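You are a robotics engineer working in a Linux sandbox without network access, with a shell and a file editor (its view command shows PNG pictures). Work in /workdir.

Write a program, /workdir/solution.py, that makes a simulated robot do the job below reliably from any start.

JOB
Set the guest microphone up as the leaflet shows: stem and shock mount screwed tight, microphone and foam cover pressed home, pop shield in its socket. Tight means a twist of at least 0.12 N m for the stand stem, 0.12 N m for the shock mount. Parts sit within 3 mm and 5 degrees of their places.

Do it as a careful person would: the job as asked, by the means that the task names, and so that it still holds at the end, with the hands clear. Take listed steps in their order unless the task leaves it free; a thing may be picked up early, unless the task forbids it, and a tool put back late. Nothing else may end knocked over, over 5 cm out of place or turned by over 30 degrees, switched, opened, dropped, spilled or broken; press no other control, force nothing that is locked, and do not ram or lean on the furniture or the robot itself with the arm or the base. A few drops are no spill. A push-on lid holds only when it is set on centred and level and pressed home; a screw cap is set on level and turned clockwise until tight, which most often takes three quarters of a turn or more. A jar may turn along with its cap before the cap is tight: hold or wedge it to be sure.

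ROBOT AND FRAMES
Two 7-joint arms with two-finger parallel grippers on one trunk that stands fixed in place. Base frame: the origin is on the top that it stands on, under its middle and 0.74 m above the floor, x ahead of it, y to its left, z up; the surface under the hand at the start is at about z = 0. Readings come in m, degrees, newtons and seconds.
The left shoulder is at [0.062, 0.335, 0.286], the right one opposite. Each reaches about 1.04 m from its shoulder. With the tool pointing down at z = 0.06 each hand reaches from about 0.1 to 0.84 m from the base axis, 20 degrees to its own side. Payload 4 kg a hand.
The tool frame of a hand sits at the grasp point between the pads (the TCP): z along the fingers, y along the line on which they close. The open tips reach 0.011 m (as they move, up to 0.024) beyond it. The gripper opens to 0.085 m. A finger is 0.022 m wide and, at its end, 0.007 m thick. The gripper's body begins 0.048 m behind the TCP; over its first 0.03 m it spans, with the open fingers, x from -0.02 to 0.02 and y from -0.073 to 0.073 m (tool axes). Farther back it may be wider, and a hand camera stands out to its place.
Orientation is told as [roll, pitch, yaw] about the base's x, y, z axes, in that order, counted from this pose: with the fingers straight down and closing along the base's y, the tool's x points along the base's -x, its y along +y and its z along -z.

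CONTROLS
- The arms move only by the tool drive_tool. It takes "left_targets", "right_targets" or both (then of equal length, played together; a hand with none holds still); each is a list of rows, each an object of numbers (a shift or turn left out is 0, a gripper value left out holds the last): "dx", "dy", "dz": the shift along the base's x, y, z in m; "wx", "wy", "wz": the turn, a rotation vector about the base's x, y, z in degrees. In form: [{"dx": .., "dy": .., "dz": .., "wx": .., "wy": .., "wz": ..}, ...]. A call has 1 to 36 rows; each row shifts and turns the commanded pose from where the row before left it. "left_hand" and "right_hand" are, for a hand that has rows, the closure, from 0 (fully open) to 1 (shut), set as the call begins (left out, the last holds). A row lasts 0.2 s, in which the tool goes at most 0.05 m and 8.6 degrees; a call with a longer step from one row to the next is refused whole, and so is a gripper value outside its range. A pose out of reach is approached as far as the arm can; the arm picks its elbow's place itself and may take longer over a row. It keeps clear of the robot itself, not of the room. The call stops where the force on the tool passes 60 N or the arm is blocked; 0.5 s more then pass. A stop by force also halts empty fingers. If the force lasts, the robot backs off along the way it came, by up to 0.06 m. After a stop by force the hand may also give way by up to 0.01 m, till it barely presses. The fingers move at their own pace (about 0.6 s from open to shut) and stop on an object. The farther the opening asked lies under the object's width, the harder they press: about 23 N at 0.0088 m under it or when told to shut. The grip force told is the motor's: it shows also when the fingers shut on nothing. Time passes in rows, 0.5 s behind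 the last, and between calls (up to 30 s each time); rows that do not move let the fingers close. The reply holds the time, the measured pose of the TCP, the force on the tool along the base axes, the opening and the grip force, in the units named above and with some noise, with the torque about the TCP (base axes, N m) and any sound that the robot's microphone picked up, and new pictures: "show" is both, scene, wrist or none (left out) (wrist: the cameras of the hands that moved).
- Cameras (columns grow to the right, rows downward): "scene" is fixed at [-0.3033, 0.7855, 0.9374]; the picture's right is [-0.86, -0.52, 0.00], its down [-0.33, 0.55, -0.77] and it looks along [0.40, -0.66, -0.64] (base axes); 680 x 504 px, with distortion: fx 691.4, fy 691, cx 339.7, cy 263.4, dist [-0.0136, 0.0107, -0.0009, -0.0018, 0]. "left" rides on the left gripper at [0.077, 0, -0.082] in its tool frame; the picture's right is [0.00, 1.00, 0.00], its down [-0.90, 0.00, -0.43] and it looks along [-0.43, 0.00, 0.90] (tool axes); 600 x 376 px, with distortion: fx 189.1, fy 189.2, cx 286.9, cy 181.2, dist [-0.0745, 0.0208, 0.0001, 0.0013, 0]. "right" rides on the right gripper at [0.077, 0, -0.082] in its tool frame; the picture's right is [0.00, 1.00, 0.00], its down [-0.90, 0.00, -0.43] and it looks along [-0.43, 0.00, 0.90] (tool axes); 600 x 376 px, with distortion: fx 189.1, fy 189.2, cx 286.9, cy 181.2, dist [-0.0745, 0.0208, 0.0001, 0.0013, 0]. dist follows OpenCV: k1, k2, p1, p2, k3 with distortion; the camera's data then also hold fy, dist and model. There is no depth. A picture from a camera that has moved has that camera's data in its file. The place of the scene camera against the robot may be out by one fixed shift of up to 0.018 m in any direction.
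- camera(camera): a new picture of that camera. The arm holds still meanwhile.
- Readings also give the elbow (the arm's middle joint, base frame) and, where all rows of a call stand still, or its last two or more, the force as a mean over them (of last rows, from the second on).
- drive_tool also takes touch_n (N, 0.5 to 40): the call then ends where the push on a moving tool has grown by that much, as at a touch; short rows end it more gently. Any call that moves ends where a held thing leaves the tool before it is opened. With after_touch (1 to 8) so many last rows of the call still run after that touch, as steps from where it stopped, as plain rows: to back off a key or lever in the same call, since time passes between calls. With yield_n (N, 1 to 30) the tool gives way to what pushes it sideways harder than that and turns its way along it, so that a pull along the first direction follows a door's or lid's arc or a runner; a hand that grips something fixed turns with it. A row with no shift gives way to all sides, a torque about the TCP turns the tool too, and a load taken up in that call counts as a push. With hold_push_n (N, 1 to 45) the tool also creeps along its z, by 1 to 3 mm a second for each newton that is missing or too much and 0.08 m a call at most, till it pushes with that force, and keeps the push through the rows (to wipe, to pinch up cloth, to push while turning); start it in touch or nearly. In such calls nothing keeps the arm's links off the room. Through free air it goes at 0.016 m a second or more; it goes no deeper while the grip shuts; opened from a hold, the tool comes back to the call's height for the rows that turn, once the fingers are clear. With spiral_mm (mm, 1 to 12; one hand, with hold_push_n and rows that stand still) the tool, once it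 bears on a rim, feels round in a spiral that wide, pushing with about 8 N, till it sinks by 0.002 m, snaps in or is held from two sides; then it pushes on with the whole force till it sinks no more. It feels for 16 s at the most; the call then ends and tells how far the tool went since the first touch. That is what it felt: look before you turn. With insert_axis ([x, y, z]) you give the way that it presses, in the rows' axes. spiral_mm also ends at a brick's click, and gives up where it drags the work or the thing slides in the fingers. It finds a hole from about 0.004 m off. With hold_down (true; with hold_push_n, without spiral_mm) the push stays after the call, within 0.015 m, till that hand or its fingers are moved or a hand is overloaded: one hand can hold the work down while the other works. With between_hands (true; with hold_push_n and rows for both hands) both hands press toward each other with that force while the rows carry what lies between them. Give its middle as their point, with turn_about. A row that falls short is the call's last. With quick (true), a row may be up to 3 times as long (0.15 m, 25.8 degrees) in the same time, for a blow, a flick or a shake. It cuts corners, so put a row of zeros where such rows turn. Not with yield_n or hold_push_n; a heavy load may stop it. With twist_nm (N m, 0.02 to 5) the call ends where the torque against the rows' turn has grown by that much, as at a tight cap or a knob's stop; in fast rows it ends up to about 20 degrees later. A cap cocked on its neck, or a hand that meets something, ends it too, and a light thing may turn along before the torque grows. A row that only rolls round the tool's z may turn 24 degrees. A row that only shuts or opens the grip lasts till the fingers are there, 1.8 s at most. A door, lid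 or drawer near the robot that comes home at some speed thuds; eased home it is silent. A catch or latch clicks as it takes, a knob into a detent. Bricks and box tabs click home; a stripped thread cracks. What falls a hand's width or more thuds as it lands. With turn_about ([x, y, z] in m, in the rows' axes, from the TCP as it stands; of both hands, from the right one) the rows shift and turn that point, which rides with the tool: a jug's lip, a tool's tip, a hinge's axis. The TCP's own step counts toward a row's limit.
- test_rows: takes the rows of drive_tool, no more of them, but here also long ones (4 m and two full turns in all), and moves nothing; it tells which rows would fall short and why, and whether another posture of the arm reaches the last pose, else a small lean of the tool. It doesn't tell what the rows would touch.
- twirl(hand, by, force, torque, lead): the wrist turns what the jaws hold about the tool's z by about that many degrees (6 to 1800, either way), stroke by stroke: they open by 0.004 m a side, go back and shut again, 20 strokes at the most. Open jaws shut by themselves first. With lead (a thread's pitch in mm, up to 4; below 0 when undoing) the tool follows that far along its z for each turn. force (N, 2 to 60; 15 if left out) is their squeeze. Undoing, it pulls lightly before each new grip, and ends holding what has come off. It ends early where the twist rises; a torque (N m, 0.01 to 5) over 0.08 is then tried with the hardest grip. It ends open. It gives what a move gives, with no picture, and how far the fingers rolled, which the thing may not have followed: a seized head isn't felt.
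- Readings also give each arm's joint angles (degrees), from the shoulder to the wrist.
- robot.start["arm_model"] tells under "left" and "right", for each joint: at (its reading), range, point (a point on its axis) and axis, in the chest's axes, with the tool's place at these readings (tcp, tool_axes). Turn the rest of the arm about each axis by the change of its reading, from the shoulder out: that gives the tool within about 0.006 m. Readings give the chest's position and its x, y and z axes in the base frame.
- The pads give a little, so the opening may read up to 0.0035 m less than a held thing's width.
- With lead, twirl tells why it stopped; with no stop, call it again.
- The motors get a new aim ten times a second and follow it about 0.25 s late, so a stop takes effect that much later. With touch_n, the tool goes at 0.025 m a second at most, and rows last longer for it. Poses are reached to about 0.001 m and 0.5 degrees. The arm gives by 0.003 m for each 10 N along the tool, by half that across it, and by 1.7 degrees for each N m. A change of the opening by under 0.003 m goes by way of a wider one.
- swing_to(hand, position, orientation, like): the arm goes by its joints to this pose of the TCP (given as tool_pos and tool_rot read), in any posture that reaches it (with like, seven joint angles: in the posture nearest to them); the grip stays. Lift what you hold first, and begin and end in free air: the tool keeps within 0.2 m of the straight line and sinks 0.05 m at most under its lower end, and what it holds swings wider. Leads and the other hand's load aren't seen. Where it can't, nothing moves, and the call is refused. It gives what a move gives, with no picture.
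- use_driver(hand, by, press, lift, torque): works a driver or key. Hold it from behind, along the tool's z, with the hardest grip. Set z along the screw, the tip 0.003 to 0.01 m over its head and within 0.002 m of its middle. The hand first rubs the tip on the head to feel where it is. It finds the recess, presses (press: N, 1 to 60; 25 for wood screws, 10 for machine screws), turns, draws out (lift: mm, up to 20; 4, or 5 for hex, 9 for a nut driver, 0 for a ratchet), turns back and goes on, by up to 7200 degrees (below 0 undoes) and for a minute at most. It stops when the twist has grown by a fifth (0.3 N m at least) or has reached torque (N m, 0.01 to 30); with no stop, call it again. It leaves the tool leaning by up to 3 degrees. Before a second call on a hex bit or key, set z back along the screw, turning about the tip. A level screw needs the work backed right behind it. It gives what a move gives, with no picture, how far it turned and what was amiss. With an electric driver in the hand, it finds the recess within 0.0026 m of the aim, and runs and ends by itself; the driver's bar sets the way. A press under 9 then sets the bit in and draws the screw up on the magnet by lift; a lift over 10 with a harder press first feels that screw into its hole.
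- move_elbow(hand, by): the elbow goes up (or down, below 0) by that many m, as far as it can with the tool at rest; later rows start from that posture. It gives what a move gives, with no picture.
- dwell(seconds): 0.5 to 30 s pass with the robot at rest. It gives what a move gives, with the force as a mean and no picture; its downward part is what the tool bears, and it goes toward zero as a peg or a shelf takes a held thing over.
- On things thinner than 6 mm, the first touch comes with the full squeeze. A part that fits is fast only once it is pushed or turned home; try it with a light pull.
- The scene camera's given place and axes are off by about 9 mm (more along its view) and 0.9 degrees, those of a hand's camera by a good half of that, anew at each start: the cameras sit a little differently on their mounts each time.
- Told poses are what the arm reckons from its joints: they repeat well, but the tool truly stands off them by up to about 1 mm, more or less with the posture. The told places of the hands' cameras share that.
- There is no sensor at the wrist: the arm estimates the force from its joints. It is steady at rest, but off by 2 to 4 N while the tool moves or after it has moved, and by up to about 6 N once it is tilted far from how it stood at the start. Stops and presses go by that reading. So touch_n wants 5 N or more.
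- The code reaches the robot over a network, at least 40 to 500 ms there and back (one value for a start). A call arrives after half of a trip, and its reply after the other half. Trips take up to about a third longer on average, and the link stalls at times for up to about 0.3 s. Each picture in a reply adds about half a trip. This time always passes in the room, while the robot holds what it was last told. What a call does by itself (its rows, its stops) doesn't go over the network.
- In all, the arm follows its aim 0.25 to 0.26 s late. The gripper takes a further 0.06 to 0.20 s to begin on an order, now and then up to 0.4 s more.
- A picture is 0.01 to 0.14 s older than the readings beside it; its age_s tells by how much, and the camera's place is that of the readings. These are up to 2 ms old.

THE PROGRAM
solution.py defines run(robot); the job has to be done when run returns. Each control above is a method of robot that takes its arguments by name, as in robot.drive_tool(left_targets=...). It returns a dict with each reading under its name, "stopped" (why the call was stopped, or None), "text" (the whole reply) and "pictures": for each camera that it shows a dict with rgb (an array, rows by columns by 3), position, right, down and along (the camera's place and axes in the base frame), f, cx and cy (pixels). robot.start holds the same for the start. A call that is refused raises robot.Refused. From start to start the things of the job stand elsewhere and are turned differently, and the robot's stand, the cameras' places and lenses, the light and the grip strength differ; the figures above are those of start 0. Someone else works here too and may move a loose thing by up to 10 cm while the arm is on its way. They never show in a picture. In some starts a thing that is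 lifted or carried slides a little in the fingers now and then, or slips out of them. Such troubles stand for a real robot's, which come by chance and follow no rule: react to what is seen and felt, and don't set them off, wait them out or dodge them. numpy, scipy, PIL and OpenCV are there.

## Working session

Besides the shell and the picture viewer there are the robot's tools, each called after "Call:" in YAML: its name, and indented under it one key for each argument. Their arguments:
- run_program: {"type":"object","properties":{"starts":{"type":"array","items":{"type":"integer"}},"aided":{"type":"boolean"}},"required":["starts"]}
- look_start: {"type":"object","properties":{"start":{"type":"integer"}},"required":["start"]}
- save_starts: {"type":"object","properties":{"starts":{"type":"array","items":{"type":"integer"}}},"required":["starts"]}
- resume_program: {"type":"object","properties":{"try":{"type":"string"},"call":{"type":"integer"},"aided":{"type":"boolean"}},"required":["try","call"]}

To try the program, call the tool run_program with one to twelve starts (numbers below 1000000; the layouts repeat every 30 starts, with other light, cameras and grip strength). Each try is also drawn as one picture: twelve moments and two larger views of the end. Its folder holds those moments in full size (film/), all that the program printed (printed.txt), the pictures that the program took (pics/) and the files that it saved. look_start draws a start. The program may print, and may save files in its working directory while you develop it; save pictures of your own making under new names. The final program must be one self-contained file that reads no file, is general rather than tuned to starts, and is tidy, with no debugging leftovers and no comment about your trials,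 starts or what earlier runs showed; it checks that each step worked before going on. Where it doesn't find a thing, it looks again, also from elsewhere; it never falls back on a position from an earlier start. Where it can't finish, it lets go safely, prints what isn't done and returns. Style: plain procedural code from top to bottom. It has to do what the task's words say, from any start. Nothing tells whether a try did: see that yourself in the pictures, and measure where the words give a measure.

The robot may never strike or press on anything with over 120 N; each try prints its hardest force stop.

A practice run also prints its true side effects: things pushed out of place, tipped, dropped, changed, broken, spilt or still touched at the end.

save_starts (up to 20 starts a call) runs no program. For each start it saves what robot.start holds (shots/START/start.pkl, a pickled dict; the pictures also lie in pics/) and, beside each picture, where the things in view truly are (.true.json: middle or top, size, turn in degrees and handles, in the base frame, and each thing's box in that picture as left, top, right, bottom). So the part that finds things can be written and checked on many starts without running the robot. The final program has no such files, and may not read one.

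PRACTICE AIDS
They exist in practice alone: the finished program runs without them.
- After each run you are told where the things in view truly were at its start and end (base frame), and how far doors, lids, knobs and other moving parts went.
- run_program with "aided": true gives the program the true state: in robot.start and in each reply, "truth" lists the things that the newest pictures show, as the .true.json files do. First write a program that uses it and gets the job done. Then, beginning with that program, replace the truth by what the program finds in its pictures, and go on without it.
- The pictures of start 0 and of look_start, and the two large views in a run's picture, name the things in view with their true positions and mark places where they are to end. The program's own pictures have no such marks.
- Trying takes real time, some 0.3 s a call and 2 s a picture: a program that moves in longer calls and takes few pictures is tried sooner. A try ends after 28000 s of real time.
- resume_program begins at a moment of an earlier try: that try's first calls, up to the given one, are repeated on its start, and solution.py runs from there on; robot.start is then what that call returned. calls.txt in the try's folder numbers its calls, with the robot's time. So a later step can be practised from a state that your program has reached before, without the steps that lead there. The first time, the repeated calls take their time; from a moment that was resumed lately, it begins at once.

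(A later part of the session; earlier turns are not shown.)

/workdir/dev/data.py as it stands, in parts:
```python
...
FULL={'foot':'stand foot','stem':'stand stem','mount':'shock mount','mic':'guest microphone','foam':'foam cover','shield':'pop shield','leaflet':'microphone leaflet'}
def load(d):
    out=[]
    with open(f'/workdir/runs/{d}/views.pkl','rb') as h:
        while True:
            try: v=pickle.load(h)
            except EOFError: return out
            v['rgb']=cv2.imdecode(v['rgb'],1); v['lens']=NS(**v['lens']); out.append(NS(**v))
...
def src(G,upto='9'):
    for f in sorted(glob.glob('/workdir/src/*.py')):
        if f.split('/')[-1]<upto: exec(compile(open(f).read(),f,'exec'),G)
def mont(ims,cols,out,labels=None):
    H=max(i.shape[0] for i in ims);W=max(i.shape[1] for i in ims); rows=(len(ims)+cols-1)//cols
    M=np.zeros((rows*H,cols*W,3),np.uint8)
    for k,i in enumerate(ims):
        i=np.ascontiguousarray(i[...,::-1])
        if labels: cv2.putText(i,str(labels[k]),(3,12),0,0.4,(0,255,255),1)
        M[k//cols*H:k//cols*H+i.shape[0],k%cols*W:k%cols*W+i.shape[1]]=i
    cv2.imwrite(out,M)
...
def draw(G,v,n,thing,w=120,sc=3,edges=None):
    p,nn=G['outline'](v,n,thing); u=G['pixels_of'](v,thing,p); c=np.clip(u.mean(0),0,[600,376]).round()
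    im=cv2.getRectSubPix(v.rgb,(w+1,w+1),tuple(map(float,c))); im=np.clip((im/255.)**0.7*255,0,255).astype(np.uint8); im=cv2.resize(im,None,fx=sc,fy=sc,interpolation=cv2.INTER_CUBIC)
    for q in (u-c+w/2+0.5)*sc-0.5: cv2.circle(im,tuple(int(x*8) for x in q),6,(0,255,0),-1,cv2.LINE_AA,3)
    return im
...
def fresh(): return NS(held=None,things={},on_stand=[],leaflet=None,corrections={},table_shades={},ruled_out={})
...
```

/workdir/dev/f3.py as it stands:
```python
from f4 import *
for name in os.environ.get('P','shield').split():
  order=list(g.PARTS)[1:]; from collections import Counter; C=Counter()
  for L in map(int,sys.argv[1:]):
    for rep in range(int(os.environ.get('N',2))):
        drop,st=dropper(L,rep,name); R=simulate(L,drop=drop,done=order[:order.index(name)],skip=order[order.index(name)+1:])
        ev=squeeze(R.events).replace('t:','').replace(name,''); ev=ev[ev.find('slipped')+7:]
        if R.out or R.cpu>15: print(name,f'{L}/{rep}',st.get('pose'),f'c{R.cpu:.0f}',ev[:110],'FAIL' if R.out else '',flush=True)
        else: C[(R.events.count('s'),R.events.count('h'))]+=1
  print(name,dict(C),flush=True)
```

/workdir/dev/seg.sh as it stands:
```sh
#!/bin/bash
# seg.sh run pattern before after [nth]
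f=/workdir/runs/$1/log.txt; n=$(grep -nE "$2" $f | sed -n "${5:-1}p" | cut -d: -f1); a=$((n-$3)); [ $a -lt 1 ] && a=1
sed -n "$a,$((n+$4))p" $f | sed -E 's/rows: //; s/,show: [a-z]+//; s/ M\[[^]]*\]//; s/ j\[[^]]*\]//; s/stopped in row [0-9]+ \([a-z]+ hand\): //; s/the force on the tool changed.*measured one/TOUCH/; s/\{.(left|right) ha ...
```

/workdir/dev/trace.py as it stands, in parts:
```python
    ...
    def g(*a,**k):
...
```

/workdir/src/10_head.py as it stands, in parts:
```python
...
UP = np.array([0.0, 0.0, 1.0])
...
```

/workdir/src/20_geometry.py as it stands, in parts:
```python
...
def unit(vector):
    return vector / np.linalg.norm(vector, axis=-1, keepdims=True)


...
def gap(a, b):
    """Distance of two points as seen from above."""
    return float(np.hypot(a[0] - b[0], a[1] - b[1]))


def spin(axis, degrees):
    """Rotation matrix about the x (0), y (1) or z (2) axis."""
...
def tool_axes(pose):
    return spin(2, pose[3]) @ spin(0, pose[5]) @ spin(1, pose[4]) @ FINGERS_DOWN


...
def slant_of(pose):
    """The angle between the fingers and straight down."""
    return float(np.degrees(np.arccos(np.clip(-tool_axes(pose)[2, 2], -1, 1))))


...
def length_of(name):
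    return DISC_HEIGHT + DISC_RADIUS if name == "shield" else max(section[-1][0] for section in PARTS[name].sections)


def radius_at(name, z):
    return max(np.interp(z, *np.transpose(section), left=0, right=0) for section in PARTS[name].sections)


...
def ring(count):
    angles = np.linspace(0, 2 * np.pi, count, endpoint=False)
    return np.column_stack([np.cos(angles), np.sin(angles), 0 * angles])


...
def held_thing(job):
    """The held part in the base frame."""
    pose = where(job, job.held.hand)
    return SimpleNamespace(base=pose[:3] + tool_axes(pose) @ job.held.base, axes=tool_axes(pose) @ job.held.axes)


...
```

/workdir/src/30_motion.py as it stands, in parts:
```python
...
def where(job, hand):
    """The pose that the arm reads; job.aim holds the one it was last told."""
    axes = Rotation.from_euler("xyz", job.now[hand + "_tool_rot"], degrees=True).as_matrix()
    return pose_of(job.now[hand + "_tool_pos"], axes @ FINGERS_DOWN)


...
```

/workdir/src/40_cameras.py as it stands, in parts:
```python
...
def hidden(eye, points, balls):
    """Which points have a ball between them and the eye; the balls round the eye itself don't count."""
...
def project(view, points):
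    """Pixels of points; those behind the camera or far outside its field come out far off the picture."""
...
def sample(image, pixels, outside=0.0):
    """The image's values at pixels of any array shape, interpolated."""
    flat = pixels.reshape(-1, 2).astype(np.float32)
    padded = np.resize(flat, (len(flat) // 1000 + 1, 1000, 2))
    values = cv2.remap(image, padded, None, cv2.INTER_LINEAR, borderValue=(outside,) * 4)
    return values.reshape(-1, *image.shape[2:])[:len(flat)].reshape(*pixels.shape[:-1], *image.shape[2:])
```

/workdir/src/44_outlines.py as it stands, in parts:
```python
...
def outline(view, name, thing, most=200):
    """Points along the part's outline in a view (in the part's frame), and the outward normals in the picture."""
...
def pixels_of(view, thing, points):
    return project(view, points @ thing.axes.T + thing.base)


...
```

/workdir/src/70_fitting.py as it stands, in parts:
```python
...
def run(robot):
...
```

```bash
cd /workdir && dev/seg.sh 024_start22 '= take stem' 0 16 | cut -c1-190; echo ...; dev/seg.sh 024_start22 'did not go in' 3 22 | cut -c1-190; cat > dev/s4.py <<'EOF'
from data import *
G={}; src(G); g=NS(**G)
ims=[];lab=[]
for a in sys.argv[1:]:
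    d,c=a.split(':'); V=load(d)
    for v in V:
        if str(v.call) not in c.split(','): continue
        job=fresh(); job.corrections=v.corrections; job.table_shades=v.shades; G['develop'](job,v)
        n=v.held['name']; R=g.tool_axes(v.tool); t=NS(base=v.tool[:3]+R@v.held['base'],axes=R@v.held['axes'])
        ims.append(draw(G,v,n,t,w=130,sc=3)); lab.append(f'{d[4:]} {v.call} expected')
mont(ims,3,'/workdir/pics/a.png',lab)
EOF
cd dev; python s4.py 024_start12:119,122 024_start22:$(grep -B3 'fit_held' ../runs/024_start22/log.txt | grep -E '^[0-9]+ .*wrist' | cut -d' ' -f1 | head -4 | paste -sd,)
```

```text
  = take stem held stem base[.001,0,.0478] axis[-.003,0,-1.0] mid[.306,.4927,.0815] z0.0455 y0.0 t0.1 TRUE [.306,.493,.066] y-35.0 t2 z0.03
>> line_up
101 [306.3] drive l {(20,[-.1322,-.3749,.0258,.1,.2,-77.4])} -> p[.1719,.1178,.1182] r[.1,-.2,117.7] F[1.3,-1.6,.6] o0.0228  
102 [307.1] drive l {(1,[0,0,0,0,0,0])} -> p[.1723,.1177,.1187] r[0,-.2,117.7] F[1.1,0,0] o0.0228  
  = stand_in True mid[.1883,.0922,.019] z0.0000 y82.4 t0.0 q0.95 TRUE [.187,.093,.019] y83.0 t0 z0.0
  = fit_held True held stem base[.0102,.0006,.0439] axis[-.104,.012,-.994] mid[.1744,.1115,.1106] z0.0748 y-77.5 t5.8 TRUE [.173,.117,.092] y-112.0 t2 z0.055
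104 [308.7] drive l {(3,[.0128,-.022,-.0171,4.8,3.3,0])} -> p[.1853,.096,.1022] r[.6,-6.3,117.7] F[.4,1.3,5.4] o0.0228  
105 [309.5] drive l {(1,[0,0,0,0,0,0])} -> p[.1854,.0959,.1022] r[.6,-6.3,117.6] F[-.9,1.5,5.4] o0.0228  
  = stand_in True mid[.1881,.0922,.019] z0.0000 y82.5 t0.0 q0.87 TRUE [.187,.093,.019] y83.0 t0 z0.0
  = fit_held False held stem base[.0102,.0006,.0439] axis[-.104,.012,-.994] mid[.187,.0905,.0935] z0.0575 y-77.5 t0.3 TRUE [.184,.098,.075] y-113.0 t8 z0.037
107 [311.1] drive l {(3,[-.0277,.0529,.014,0,0,0])} -> p[.1586,.1489,.1152] r[.5,-5.9,117.7] F[.1,-1.2,-1.4] o0.0228  
108 [311.8] drive l {(1,[0,0,0,0,0,0])} -> p[.1584,.1486,.1151] r[.5,-6.0,117.7] F[-.2,-1.6,-1.5] o0.0228  
  = stand_in True mid[.1878,.0921,.019] z0.0000 y82.4 t0.0 q0.97 TRUE [.187,.093,.019] y83.0 t0 z0.0
  = fit_held True held stem base[.009,.0005,.0441] axis[-.099,.018,-.995] mid[.1594,.144,.1063] z0.0703 y-77.4 t0.6 TRUE [.157,.15,.088] y-112.0 t7 z0.05
110 [313.3] drive l {(3,[.0277,-.0538,-.014,-.4,.2,-.1])} -> p[.186,.0949,.1021] r[.8,-5.6,117.2] F[-.8,1.7,-1.1] o0.0228  
111 [314.1] drive l {(1,[0,0,0,0,0,0])} -> p[.186,.0949,.1021] r[.9,-5.5,117.2] F[-.8,1.0,-.4] o0.0228  
  = stand_in True mid[.1879,.0923,.019] z0.0000 y82.4 t0.0 q0.87 TRUE [.187,.093,.019] y83.0 t0 z0.0
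...
179 [381.0] drive l {(1,[-.001,0,-.0006,.3,.3,-.1])} -> p[.1903,.0934,.0833] r[1.0,-3.9,117.4] F[.6,2.3,3.2] o0.0223  
180 [382.5] drive l {(8,[0,0,-.0095,0,0,0]),touch_n: 6} -> p[.1898,.0936,.0821] r[1.0,-3.9,117.3] F[.2,-.4,1.3] o0.0223 the force on the tool changed by as much as was asked; the commanded p
181 [383.3] drive l {(1,[0,0,.0007,0,0,0])} -> p[.1903,.0937,.0829] r[1.0,-4.0,117.3] F[1.2,.5,-.9] o0.0223  
!! SETBACK in feel_in : the stem did not go in
> regain_footing
182 [384.4] drive l {(3,[0,0,.02,0,0,0])} -> p[.1899,.093,.1028] r[1.0,-3.7,117.3] F[-.2,-.5,-2.2] o0.0223  
> install stem
>> fetch stem
>> line_up
184 [385.8] drive l {(3,[-.031,.055,.007,-.1,.2,.2])} -> p[.1589,.1481,.1093] r[1.6,-3.9,117.3] F[.6,-1.1,-1.1] o0.0223  
185 [386.5] drive l {(1,[0,0,0,0,0,0])} -> p[.1589,.1479,.1092] r[1.6,-4.0,117.2] F[0,-.7,.1] o0.0223  
  = stand_in True mid[.1881,.092,.019] z0.0000 y82.4 t0.0 q0.97 TRUE [.187,.093,.019] y83.0 t0 z0.0
  = fit_held True held stem base[.0125,.0003,.0411] axis[-.141,.023,-.99] mid[.161,.141,.1032] z0.0673 y-77.8 t4.1 TRUE [.157,.151,.086] y-124.0 t33 z0.047
187 [388.1] drive l {(3,[.0271,-.0526,-.0133,3.6,2.0,-.1])} -> p[.1863,.0947,.0963] r[1.5,-7.7,117.3] F[.7,-.9,-1.4] o0.0223  
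188 [388.9] drive l {(1,[0,0,0,0,0,0])} -> p[.1861,.0952,.0961] r[1.5,-7.8,117.3] F[1.4,-.8,-.6] o0.0223  
  = stand_in True mid[.188,.0923,.019] z0.0000 y82.4 t0.0 q0.88 TRUE [.187,.093,.019] y83.0 t0 z0.0
  = fit_held True held stem base[.0125,.0001,.0404] axis[-.135,.022,-.991] mid[.1883,.0885,.0904] z0.0544 y-77.7 t0.2 TRUE [.183,.1,.073] y-125.0 t37 z0.035
  = line_up mid[.1877,.0897,.062] z0.0260 y82.4 t0.0 TRUE [.183,.1,.073] y-125.0 t37 z0.035 turn 200
>> feel_in
189 [389.9] drive l {(1,[-.0003,.0003,-.0138,-.3,-.2,0])} -> p[.1857,.0958,.0824] r[1.4,-7.6,117.3] F[1.3,0,-1.3] o0.0223  
190 [391.7] drive l {(8,[0,0,-.0095,0,0,0]),touch_n: 6} -> p[.1859,.0957,.0779] r[1.4,-7.6,117.3] F[1.9,1.3,-.5] o0.0223 the force on the tool changed by as much as was asked; the commanded 
191 [392.5] drive l {(1,[0,0,.0048,0,0,0])} -> p[.1865,.0953,.0826] r[1.4,-7.5,117.4] F[.5,-.6,-2.1] o0.0223  
192 [393.2] drive l {(1,[.0012,.0006,0,.2,0,.1])} -> p[.1871,.0962,.0824] r[1.4,-7.5,117.4] F[.5,-1.2,-1.2] o0.0223  
193 [395.4] drive l {(8,[0,0,-.0095,0,0,0]),touch_n: 6} -> p[.1874,.0961,.0778] r[1.4,-7.6,117.3] F[.7,-2.0,1.1] o0.0223 the force on the tool changed by as much as was asked; the commanded 
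194 [396.2] drive l {(1,[0,0,.0049,0,0,0])} -> p[.1874,.0958,.083] r[1.4,-7.5,117.4] F[.2,-.5,-2.3] o0.0223  
195 [397.0] drive l {(1,[-.0011,.0016,0,.2,0,.1])} -> p[.1862,.0972,.0826] r[1.1,-8.2,117.4] F[.9,-2.2,-.8] o0.0223  
```

View /workdir/pics/a.png

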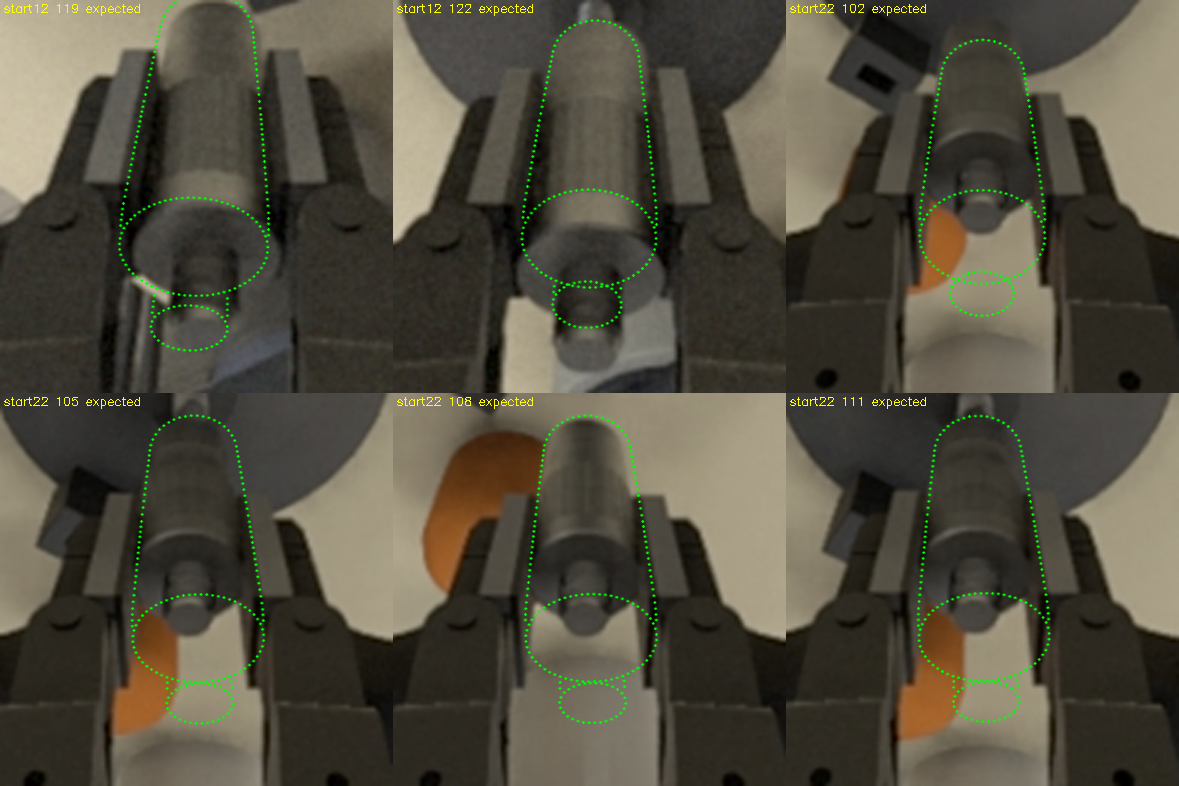

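```bash
cd /workdir/dev && cat > h1.py <<'EOF'
# true in-hand pose over time, vs estimate
from data import *
G={}; src(G); g=NS(**G); np.set_printoptions(precision=1,suppress=True,linewidth=200)
for d in sorted(glob.glob('/workdir/runs/02[124]_*'),key=lambda d:(d.split('/')[-1][:3],int(d.split('start')[1]))):
    d=d.split('/')[-1]; V=load(d); seq=[]; last=None
    for v in V:
        if not v.held or v.hand!=v.held['hand']: last=None; continue
        n=v.held['name']; t=v.truth[FULL[n]]; R=g.tool_axes(v.tool)
        c=(np.array(t['centre'])-v.tool[:3])@R*1000
        e=(v.held['base']+v.held['axes'][:,2]*g.length_of(n)/2)*1000
        est=np.degrees(np.arccos(np.clip((R@v.held['axes'])[2,2],-1,1)))
        if last is None: seq.append([n,f'sl{g.slant_of(v.tool):.0f}',e,[]])
        last=n; seq[-1][3].append((v.call,c-seq[-1][2],t['tilt'],e-c,est))
    for n,sl,e,L in seq:
        if max(np.abs(x[1]).max() for x in L)>3 or max(np.abs(x[3]).max() for x in L)>3:
            o=[];p=None
            for call,dc,tilt,err,est in L:
                if p is None or np.abs(dc-p[0]).max()>1.6 or np.abs(err-p[1]).max()>2: o.append(f"{call}:slid{dc[[0,2]].round().astype(int).tolist()} t{tilt}/{est:.0f} err{err[[0,2]].round().astype(int).tolist()}".replace(', ',',')); p=dc,err
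            print(d[1:3]+'/'+d[9:],n,sl,' '.join(o)[:190])
EOF
python h1.py
```

```text
21/0 stem sl0 108:slid[200,68] t0/0 err[-200,-68]
22/1 shield sl1 397:slid[0,4] t1/1 err[0,-4] 401:slid[0,4] t1/1 err[-4,-1]
22/6 mount sl15 202:slid[-4,1] t1/0 err[4,-1] 205:slid[-4,1] t0/0 err[0,-1]
22/6 mic sl45 267:slid[-1,5] t2/0 err[1,-5] 270:slid[-1,5] t1/0 err[-1,-2]
22/8 mic sl15 221:slid[1,3] t0/0 err[-1,-3]
22/8 shield sl0 278:slid[0,11] t0/0 err[0,-11] 281:slid[-1,11] t0/0 err[-2,0]
22/12 stem sl39 132:slid[-4,3] t105/114 err[4,-3] 134:slid[-4,3] t105/126 err[1,-7] 140:slid[-4,3] t105/126 err[0,-5]
24/9 stem sl15 106:slid[0,0] t0/0 err[0,0] 109:slid[0,0] t10/0 err[-5,2]
24/12 stem sl0 119:slid[-1,0] t0/0 err[1,0] 122:slid[-1,0] t3/0 err[-4,8]
24/13 shield sl1 642:slid[1,17] t1/1 err[-1,-17] 645:slid[2,17] t1/1 err[-4,-8]
24/14 mount sl0 166:slid[-2,1] t1/0 err[2,-1]
24/18 foam sl0 299:slid[0,-5] t0/0 err[0,5]
24/18 shield sl0 336:slid[-1,6] t0/0 err[1,-6] 339:slid[-1,7] t0/0 err[-2,0]
24/21 shield sl0 360:slid[4,-4] t1/0 err[-4,4] 363:slid[3,-4] t0/0 err[0,1]
24/22 stem sl0 102:slid[0,15] t2/0 err[0,-15] 105:slid[0,16] t8/0 err[6,-19] 185:slid[-3,12] t33/0 err[8,-18]
```

```bash
cd /workdir/dev && cat > h2.py <<'EOF'
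# collect in-hand views with the true in-hand pose
from data import *
G={}; src(G); g=NS(**G); out=[]
for d in sorted(glob.glob('/workdir/runs/02[1-9]_*')+glob.glob('/workdir/runs/03*')):
    d=d.split('/')[-1]
    try: V=load(d)
    except FileNotFoundError: continue
    first=None
    for v in V:
        if not v.held or v.hand!=v.held['hand']: first=None; continue
        n=v.held['name']; t=v.truth[FULL[n]]; R=g.tool_axes(v.tool)
        if first is None: first=dict(v.held)
        ax=R@first['axes']; est=np.degrees(np.arccos(np.clip(ax[2,2],-1,1)))
        if abs(est-t['tilt'])>2.5 or g.gap(t['centre'],v.tool)>0.1: continue
        v.true=NS(base=(np.array(t['centre'])-v.tool[:3])@R-first['axes'][:,2]*g.length_of(n)/2,axes=first['axes']); v.first=first; v.run=d; v.name=n
        v.rgb=cv2.imencode('.png',v.rgb)[1]; del v.truth; out.append(v)
pickle.dump(out,open('held.pkl','wb'))
from collections import Counter; print(Counter(v.name for v in out))
EOF
python h2.py; cat > h3.py <<'EOF'
from data import *
G={}; src(G); g=NS(**G)
H=[v for v in pickle.load(open('held.pkl','rb')) if v.name==sys.argv[1]]; ims=[];lab=[]
for v in H[int(sys.argv[2])::int(sys.argv[3])][:18]:
    v.rgb=cv2.imdecode(v.rgb,1); im=v.rgb[140:300,242:332]; im=np.clip((im/255.)**0.6*290,0,255).astype(np.uint8)
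    ims.append(cv2.resize(im,None,fx=2.4,fy=2.4,interpolation=cv2.INTER_CUBIC)); lab.append(f'{v.run[1:3]}/{v.run[9:]} {v.call}')
mont(ims,6,'/workdir/pics/a.png',lab)
EOF
python h3.py stem 0 3
```

```text
Counter({'stem': 83, 'mount': 46, 'mic': 44, 'foam': 40, 'shield': 40})
```

View /workdir/pics/a.png

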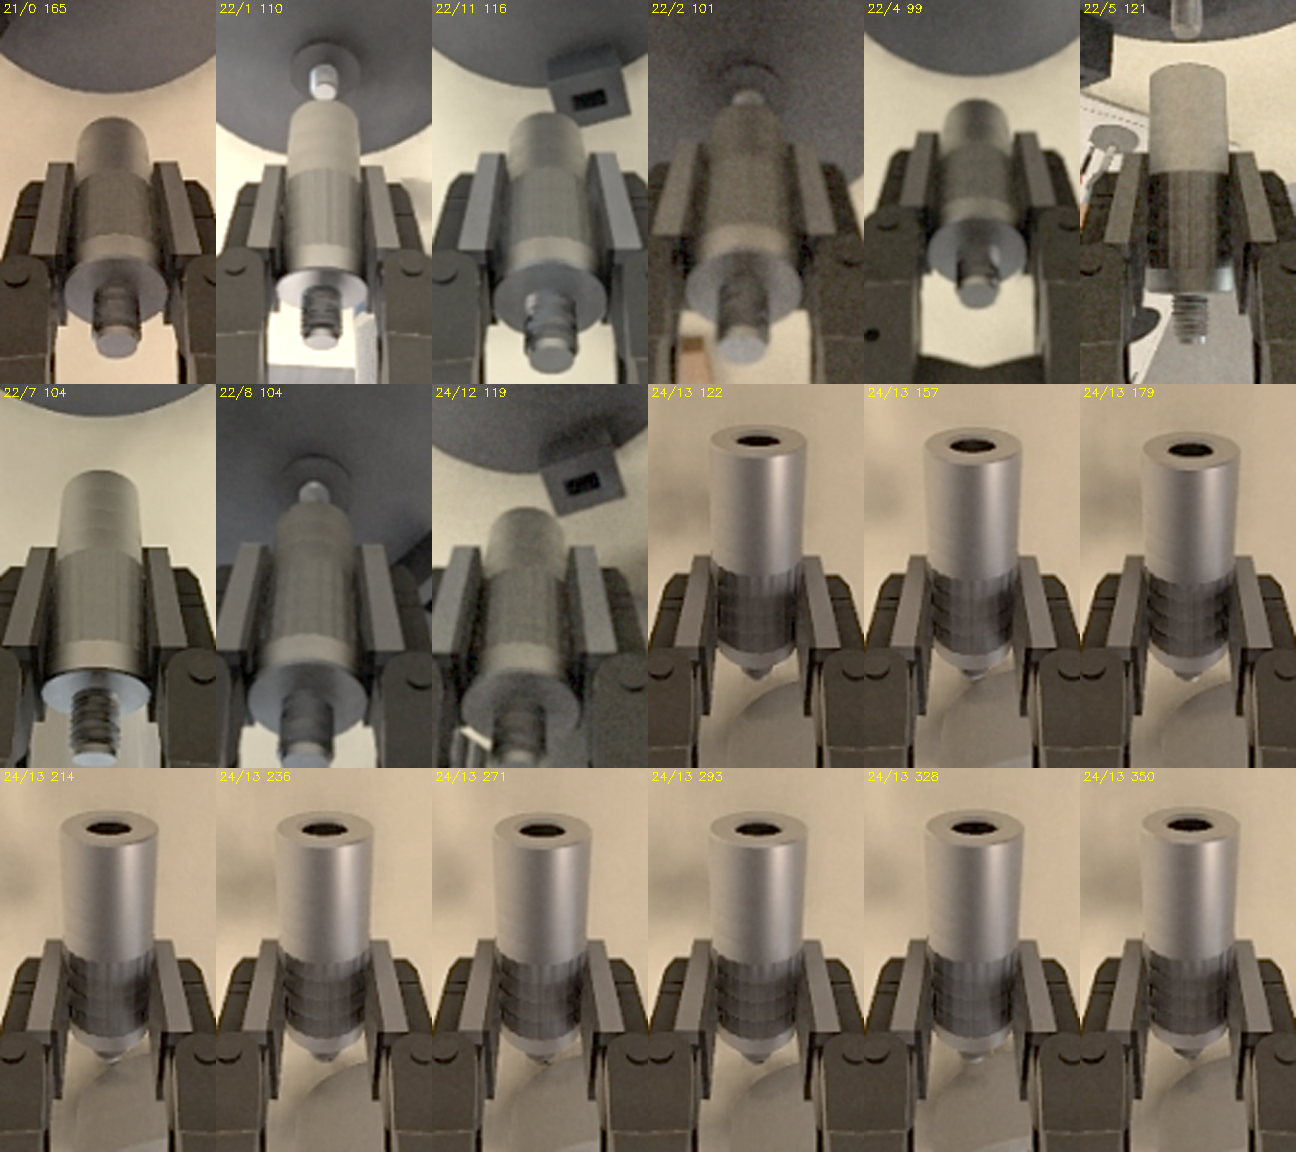

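```bash
cd /workdir && dev/seg.sh 024_start14 '= take mount' 0 330 | grep -E '^ +=|^!!|touch_n' | sed -E 's/drive . \{[^}]*\} -> //; s/ F\[.*//; s/ base\[/ b[/' | awk '/^[0-9]/{ if(++k<=3 || k%6==0) print; next} {k=0; print}' | cut -c1-175 | head -42; for r in 022 024; do for d in $(ls -d runs/${r}_* | sort -V); do echo -n "${d##*start}:"; awk '/^> install/{n=substr($3,1,2)} /feel_in/&&/^>>/{f=1;k=0;next} f&&/0.0095|0.0135|0.019,|0.0185|touch_n: 6/{k++} f&&(/^>/||/^!!/){printf "%s%d ",n,k;f=0}' $d/log.txt; echo -n "| "; done; echo; done
```

```text
  = take mount held mount b[.0008,0,.0376] axis[-.002,0,-1.0] mid[.2259,.0374,.0689] z0.0449 y0.0 t0.2 TRUE [.225,.037,.069] y-109.0 t0 z0.044
  = stand_in True mid[.3184,-.1207,.019] z0.0000 y-122.5 t0.0 q0.96 TRUE [.318,-.12,.019] y-122.0 t0 z0.0
  = fit_held True held mount b[.0003,.0032,.0367] axis[.022,-.082,-.996] mid[.2728,-.1556,.1535] z0.1296 y7.2 t5.2 TRUE [.271,-.156,.152] y-102.0 t1 z0.128
  = stand_in True mid[.3185,-.1207,.019] z0.0000 y-122.8 t0.0 q0.89 TRUE [.318,-.12,.019] y-122.0 t0 z0.0
  = fit_held True held mount b[.0007,.0031,.0365] axis[.039,-.081,-.996] mid[.3201,-.118,.1381] z0.1141 y7.2 t0.8 TRUE [.318,-.118,.137] y-102.0 t4 z0.11
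  = line_up mid[.3198,-.1186,.11] z0.0860 y-122.8 t0.0 TRUE [.318,-.118,.137] y-102.0 t4 z0.11 turn 130
171 [476.2] p[.3188,-.1202,.1341] r[-4.4,2.1,-143.1]
175 [480.6] p[.3195,-.1201,.1319] r[-4.5,2.6,-143.1]
178 [483.8] p[.3199,-.1186,.1359] r[-4.5,2.1,-143.1]
189 [495.1] p[.3189,-.1201,.1321] r[-4.4,2.5,-143.2]
211 [517.8] p[.3171,-.1174,.1367] r[-4.2,2.6,-143.2]
229 [535.7] p[.3196,-.1205,.1322] r[-5.0,2.7,-143.1]
!! SETBACK in feel_in : the mount did not go in
  = stand_in True mid[.3185,-.1207,.019] z0.0000 y-122.5 t0.0 q0.95 TRUE [.318,-.12,.019] y-122.0 t0 z0.0
  = fit_held True held mount b[.0006,.0029,.0367] axis[.032,-.082,-.996] mid[.267,-.1467,.1512] z0.1272 y-2.6 t0.6 TRUE [.265,-.147,.15] y-111.0 t5 z0.123
  = stand_in True mid[.3186,-.1203,.019] z0.0000 y-122.8 t0.0 q0.91 TRUE [.318,-.12,.019] y-122.0 t0 z0.0
  = fit_held True held mount b[.0014,.0027,.0361] axis[.055,-.066,-.996] mid[.3218,-.1192,.1386] z0.1146 y-2.4 t1.4 TRUE [.319,-.12,.137] y-111.0 t5 z0.11
  = line_up mid[.3198,-.1184,.11] z0.0860 y-122.8 t0.0 TRUE [.319,-.12,.137] y-111.0 t5 z0.11 turn 120
244 [550.3] p[.3179,-.1197,.1324] r[-3.9,3.3,-153.4]
247 [553.9] p[.3183,-.12,.1321] r[-3.9,2.8,-152.9]
251 [557.6] p[.3179,-.1175,.1365] r[-4.0,3.3,-153.4]
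261 [567.6] p[.3174,-.1204,.134] r[-3.8,3.4,-153.0]
282 [588.0] p[.3153,-.1174,.1366] r[-3.6,3.0,-153.2]
302 [607.6] p[.3184,-.1212,.1344] r[-3.7,2.9,-153.1]
!! SETBACK in feel_in : the mount did not go in
  = stand_in True mid[.3185,-.1205,.019] z0.0000 y-122.4 t0.0 q0.97 TRUE [.318,-.12,.019] y-122.0 t0 z0.0
  = fit_held True held mount b[.0008,.0031,.0365] axis[.026,-.079,-.997] mid[.2654,-.1456,.1511] z0.1271 y-3.2 t1.9 TRUE [.263,-.145,.15] y-111.0 t5 z0.123
  = stand_in True mid[.3183,-.1206,.019] z0.0000 y-122.8 t0.0 q0.88 TRUE [.318,-.12,.019] y-122.0 t0 z0.0
  = fit_held True held mount b[.0009,.003,.0361] axis[.054,-.077,-.996] mid[.32,-.1176,.1381] z0.1141 y-2.5 t1.5 TRUE [.317,-.118,.136] y-111.0 t5 z0.11
  = line_up mid[.3197,-.1184,.11] z0.0860 y-122.7 t0.0 TRUE [.317,-.118,.136] y-111.0 t5 z0.11 turn 120
315 [619.4] p[.3175,-.1198,.1354] r[-4.5,3.4,-153.4]
318 [622.6] p[.3182,-.1198,.1343] r[-4.2,2.9,-152.9]
321 [625.5] p[.318,-.1174,.1369] r[-4.8,3.3,-153.0]
332 [636.7] p[.3173,-.1206,.1326] r[-4.2,3.8,-153.0]
351 [655.9] p[.3157,-.1169,.1366] r[-4.1,3.1,-153.0]
373 [677.8] p[.3184,-.1212,.1321] r[-4.4,3.7,-152.9]
!! SETBACK in feel_in : the mount did not go in
  = stand_in True mid[.3182,-.1209,.019] z0.0000 y-122.5 t0.0 q0.96 TRUE [.318,-.12,.019] y-122.0 t0 z0.0
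  = fit_held True held mount b[.0011,.0014,.0371] axis[-.001,-.012,-1.0] mid[.2601,-.1271,.151] z0.1271 y-22.9 t4.9 TRUE [.259,-.126,.15] y-130.0 t5 z0.123
  = stand_in True mid[.3184,-.1204,.019] z0.0000 y-122.9 t0.0 q0.90 TRUE [.318,-.12,.019] y-122.0 t0 z0.0
  = fit_held True held mount b[.0016,.0014,.0369] axis[-.01,-.014,-1.0] mid[.3204,-.12,.138] z0.1140 y-22.7 t0.7 TRUE [.319,-.119,.137] y-130.0 t0 z0.113
  = line_up mid[.3197,-.1186,.11] z0.0860 y-122.7 t0.0 TRUE [.319,-.119,.137] y-130.0 t0 z0.113 turn 100
1:st1 mo1 mi2 fo1 sh1 | 2:st4 | 3:st5 mo1 mi1 fo1 sh4 | 4:st2 | 5:st1 mo2 mi1 fo1 sh2 | 6:st1 mo1 mi1 fo1 sh3 | 7:st1 mo1 mi1 fo3 sh1 | 8:st1 mo1 mi1 fo1 sh16 | 9:st2 mo1 mi2 fo1 | 10:st1 mo1 mi1 fo1 sh14 | 11:st7 mo1 mi1 fo1 sh1 | 12:| 
9:st1 mo1 mi1 fo1 sh8 | 12:st1 | 13:st3 mo1 mi1 fo1 sh1 | 14:st2 mo19 mo19 mo19 mo1 mi1 fo1 sh1 | 15:st3 mo1 mi1 fo1 sh1 | 16:st1 mo1 mi1 fo1 sh1 | 17:st1 mo1 mi1 fo1 sh5 | 18:st1 mo1 mi1 fo1 sh1 | 19:st4 mo4 mi1 fo1 sh3 | 20:st1 mo1 mi1 fo1 sh9 | 21:st11 mo1 mi1 fo1 sh19 sh2 | 22:st19 st11 | 
```

```bash
cd /workdir && dev/seg.sh 024_start13 'slipped' 0 62 | grep -E '^ +=|^!!|^>|touch_n' | sed -E 's/drive . \{[^}]*\} -> //; s/ F\[.*//; s/ base\[/ b[/' | cut -c1-175 | head -30
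```

```text
!! SETBACK in travel left : the stem slipped out of the fingers
> regain_footing
> install stem
>> fetch stem
>>> locate stem
  = recognise stem mid[.0978,-.0972,.0115] z0.0115 y95.6 t90.0 q0.80 TRUE [.099,-.098,.012] y-175.0 t90 z-.005
  = recognise stem mid[.0978,-.0984,.0115] z0.0115 y95.5 t90.0 q0.78 TRUE [.099,-.098,.012] y-175.0 t90 z-.005
>>> take stem
116 [374.4] p[.0973,-.0879,.0252] r[.3,.3,95.7]
  = take stem held stem b[.0464,0,.0139] axis[-1.0,0,-.005] mid[.0982,-.0987,.0571] z0.0571 y95.7 t90.0 TRUE [.099,-.099,.057] y-174.0 t90 z0.041
>>> set_down
  = fit_held True held stem b[.0458,.0008,.014] axis[-1.0,0,.027] mid[.0973,-.0979,.0556] z0.0567 y95.7 t91.8 TRUE [.099,-.099,.057] y-174.0 t90 z0.04
  = fit_held True held stem b[.0463,.0008,.0136] axis[-1.0,0,.027] mid[.0359,-.1429,.0467] z0.0469 y90.0 t90.3 TRUE [.037,-.143,.046] y-176.0 t87 z0.029
124 [390.7] p[.0368,-.1325,.0276] r[.2,-.9,90.0]
>>> locate stem
  = recognise stem mid[.0363,-.142,.0115] z0.0115 y90.5 t90.0 q0.87 TRUE [.037,-.143,.011] y-180.0 t90 z-.005
>>> take stem
135 [406.8] p[.0358,-.1328,.0254] r[-.1,-.6,90.5]
  = take stem held stem b[.0454,0,.0134] axis[-1.0,0,.01] mid[.036,-.1422,.0572] z0.0572 y90.5 t90.0 TRUE [.036,-.143,.056] y-179.0 t90 z0.04
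>>> set_down
  = fit_held True held stem b[.045,.0007,.0131] axis[-.999,0,.053] mid[.0352,-.1418,.0557] z0.0572 y90.5 t92.4 TRUE [.036,-.143,.056] y-179.0 t90 z0.04
  = fit_held True held stem b[.0454,.0012,.0127] axis[-.999,0,.055] mid[.0351,-.1438,.0467] z0.0465 y90.0 t89.6 TRUE [.036,-.144,.047] y-175.0 t87 z0.029
143 [418.9] p[.0369,-.1355,.028] r[.1,-3.1,90.0]
>>> locate stem
  = recognise stem mid[.0361,-.1434,.0115] z0.0115 y90.5 t90.0 q0.88 TRUE [.037,-.144,.011] y-180.0 t90 z-.005
>>> take stem
```

```bash
cd /workdir/dev && cat > h3.py <<'EOF'
from data import *
G={}; src(G); g=NS(**G)
A=pickle.load(open('held.pkl','rb')); ims=[];lab=[]
for name,a,b in (('shield',1,7),('mount',0,8),('mic',1,8)):
  for v in [v for v in A if v.name==name][a::b][:5]:
    v.rgb=cv2.imdecode(v.rgb,1); im=v.rgb[110:290,227:347] if name!='mount' else v.rgb[150:330,227:347]; im=np.clip((im/255.)**0.55*300,0,255).astype(np.uint8)
    ims.append(cv2.resize(im,None,fx=2,fy=2,interpolation=cv2.INTER_CUBIC)); lab.append(f'{v.run[1:3]}/{v.run[9:]} {v.call}')
mont(ims,5,'/workdir/pics/a.png',lab)
EOF
python h3.py
```

```text
(no output)
```

View /workdir/pics/a.png

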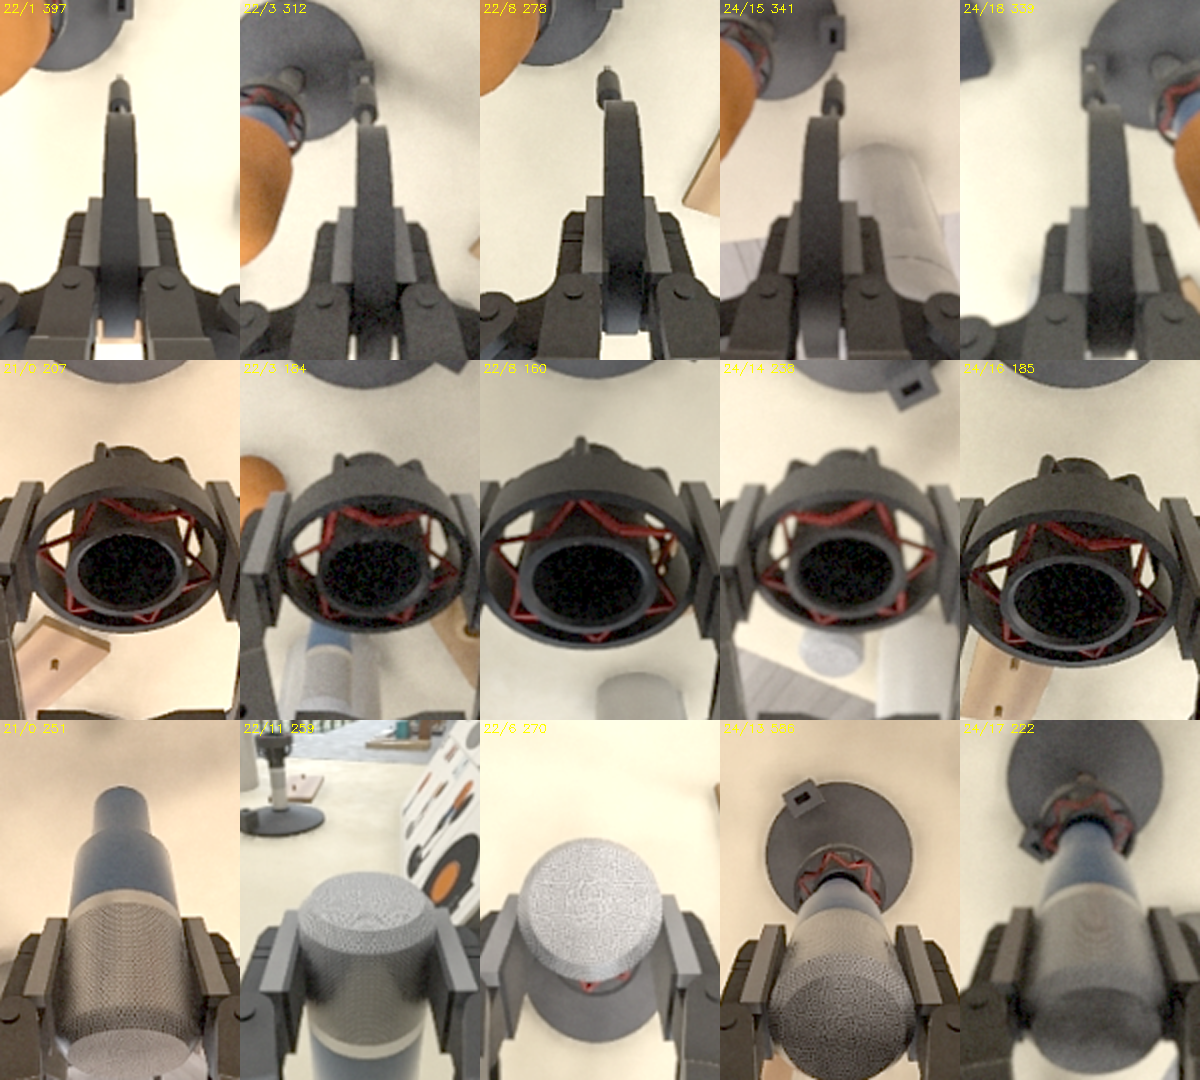

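```bash
cd /workdir/dev && cat > h4.py <<'EOF'
from data import *
import time,os
G={}; src(G); g=NS(**G); np.set_printoptions(precision=1,suppress=True,linewidth=200)
if os.path.exists('new.py') and not os.environ.get('OLD'): exec(open('new.py').read(),G)
A=pickle.load(open('held.pkl','rb')); rng=np.random.default_rng(0)
for name in sys.argv[1:]:
    E={k:[] for k in('none','slid','touch','swung')}; t0=time.time(); cnt={}; Q=[]
    for v in A:
        if v.name!=name: continue
        cnt[v.run]=cnt.get(v.run,0)+1
        if cnt[v.run]>4: continue
        v.rgb=cv2.imdecode(v.rgb,1); job=fresh(); job.corrections=v.corrections; job.table_shades=v.shades; G['develop'](job,v); G['where']=lambda job,hand:v.tool
        ref=v.first['base'] if np.abs(v.first['base']-v.true.base).max()<0.0025 else v.true.base*[1,0,1]
        for kind in E:
            d=np.array([rng.normal(0,0.002),0,rng.uniform(-0.017,0.008)]) if kind=='slid' else np.array([rng.normal(0,0.002),0,rng.normal(0,0.0004)]) if kind=='touch' else np.zeros(3)
            T=g.spin(1,rng.uniform(-12,12) if kind=='swung' else 0)
            job.held=NS(**{**v.first,'base':T@(ref+d),'axes':T@v.first['axes']})
            ok=G['fit_held'](job,v,**({'slide':0.001} if kind=='touch' and not os.environ.get('OLD') else {}))
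            e=(job.held.base-ref)*1000; tilt=np.degrees(np.arcsin(np.linalg.norm(np.cross(job.held.axes[:,2],v.first['axes'][:,2]))))
            E[kind].append([*e,tilt,ok])
            if os.environ.get('V')==kind and (not ok or np.abs(e).max()>3 or tilt>3): print('  ',v.run,v.call,f'sl{g.slant_of(v.tool):.0f}',d*1000,e,round(tilt,1),ok)
    for k,e in E.items():
        e=np.array(e); print(name,k,len(e),'mean',e[:,:3].mean(0),'p50',np.percentile(np.abs(e[:,:4]),50,axis=0),'p90',np.percentile(np.abs(e[:,:4]),90,axis=0),'max',np.abs(e[:,:4]).max(0),'fail',int((e[:,4]==0).sum()),f'{(time.time()-t0)/len(e)/4:.1f}s')
EOF
cat > new.py <<'EOF'
BANDS={"stem":(0.03,0.054,0.06),"mic":(0.074,),"mount":(),"foam":(),"shield":()}
TOPS={"mount":((0.048,0.016),(0.048,0.0135),(0.046,0.0272),(0.046,0.0245)),"mic":((0.115,0.0157),)}
def marks_of(view,name,thing):
    points,normals=outline(view,name,thing,most=110)
    eye=(view.place-thing.base)@thing.axes
    out=ring(40)
    pts=[];nxt=[]
    for z in BANDS[name]:
        r=radius_at(name,z-0.0005); facing=(unit(eye-z*UP-r*out)*out).sum(axis=1)>0.25
        pts.append((r*out+z*UP)[facing]); nxt.append(np.cross(UP,out)[facing])
    for z,r in TOPS.get(name,()):
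        if unit(eye-z*UP)[2]>0.3: o=ring(int(r*2500)); pts.append(r*o+z*UP); nxt.append(np.cross(UP,o))
    if pts:
        p=np.vstack(pts); step=pixels_of(view,thing,p+1e-4*np.vstack(nxt))-pixels_of(view,thing,p)
        points=np.vstack([points,p]); normals=np.vstack([normals,unit(step@[[0,-1],[1,0]])])
    seen=~hidden(view.place,points@thing.axes.T+thing.base,view.robot)
    return points[seen],normals[seen]
from scipy.ndimage import uniform_filter1d
def fit_held(job,view,slide=0.008):
    held,expected,pose=job.held,held_thing(job),where(job,job.held.hand); frame=tool_axes(pose)
    gx,gy=(cv2.Sobel(view.smooth,cv2.CV_32F,*d,ksize=3)/4 for d in((1,0),(0,1)))
    def swung(angle):
        turn=frame@spin(1,angle)@frame.T
        return SimpleNamespace(base=pose[:3]+turn@(expected.base-pose[:3]),axes=turn@expected.axes)
    def best(angles,slides,marks=None):
        res=[]
        for angle in angles:
            thing=swung(angle); points,normals=marks or marks_of(view,held.name,thing)
            px=project(view,points@thing.axes.T+thing.base+(slides@frame.T)[:,None])
            d=sample(gx,px)*normals[:,:1].astype(np.float32)+sample(gy,px)*normals[:,1:].astype(np.float32)
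            d=np.linalg.norm(uniform_filter1d(d,3,axis=1),axis=2)
            sup=(d/(d+G0)).mean(axis=1)
            score=sup-PW*(np.log1p((slides/[0.002,0.001,slide])**2).sum(axis=1)+np.log1p((angle/ (1.0 if held.name=='shield' else 1.0))**2))
            k=score.argmax(); res.append((score[k],sup[k],angle,slides[k]))
        return max(res,key=lambda r:r[0])
    grid=lambda *a:np.stack(np.meshgrid(*a),-1).reshape(-1,3)
    step=0.6 if held.name=='shield' else 2.5
    _,_,angle,s=best(np.arange(-15,15.1,step),grid(np.arange(-6,7)*0.0012,[0],np.arange(-16,17)*0.0012 if slide>0.002 else [0]))
    marks=marks_of(view,held.name,swung(angle))
    for k in (1,0.35):
        f=np.arange(-3,4)
        _,sup,angle,s=best(angle+f*step/3*k,s+grid(f*0.0005*k,f*0.0005*k,f*0.0006*k),marks)
    fit=swung(angle); fit.base=fit.base+frame@s
    held.base,held.axes=(fit.base-pose[:3])@frame,frame.T@fit.axes
    held.sup=sup
    return sup>0.25
import os
G0=float(os.environ.get('G0',12)); PW=float(os.environ.get('PW',0.006))
EOF
export OMP_NUM_THREADS=1; pkill -f f3.py; (OLD=1 python h4.py stem mount mic foam shield > /tmp/o.txt 2>&1 &); timeout 560 python h4.py stem mount; cat /tmp/o.txt
```

```text
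stem none 52 mean [-0.9  0.   0.2] p50 [0.8 0.5 1.  0.1] p90 [1.7 1.5 2.6 0.5] max [ 7.5  1.8 19.2  0.8] fail 0 0.2s
stem slid 52 mean [-0.7  0.1  1.2] p50 [0.7 0.5 0.9 0. ] p90 [1.7 1.5 2.3 0.3] max [4.7 2.  5.6 0.6] fail 0 0.2s
stem touch 52 mean [-0.4  0.   0.5] p50 [0.6 0.5 0.5 0.2] p90 [1.4 1.5 1.3 0.6] max [6.  2.  1.9 6.6] fail 0 0.2s
stem swung 52 mean [-1.3  0.  -0.1] p50 [0.9 0.5 1.1 0.5] p90 [2.2 1.5 3.7 2.3] max [23.6  2.  26.4 27.8] fail 0 0.2s
mount none 42 mean [ 0.6  0.1 -0.9] p50 [0.8 0.5 1.2 0. ] p90 [1.9 1.5 2.  1.1] max [6.5 1.9 3.9 8.1] fail 0 0.4s
mount slid 42 mean [ 0.4  0.  -0.7] p50 [0.9 0.5 1.  0.2] p90 [2.  1.5 1.8 1.1] max [6.5 2.  3.8 8. ] fail 0 0.4s
mount touch 42 mean [ 0.3  0.1 -0.6] p50 [0.7 0.6 0.9 0.3] p90 [1.9 1.5 1.8 0.6] max [6.2 1.9 3.  8.9] fail 0 0.4s
mount swung 42 mean [ 0.3  0.1 -0.8] p50 [0.9 0.5 1.3 0.5] p90 [2.6 1.5 2.  4.8] max [10.9  1.9  4.   9.8] fail 0 0.4s
```

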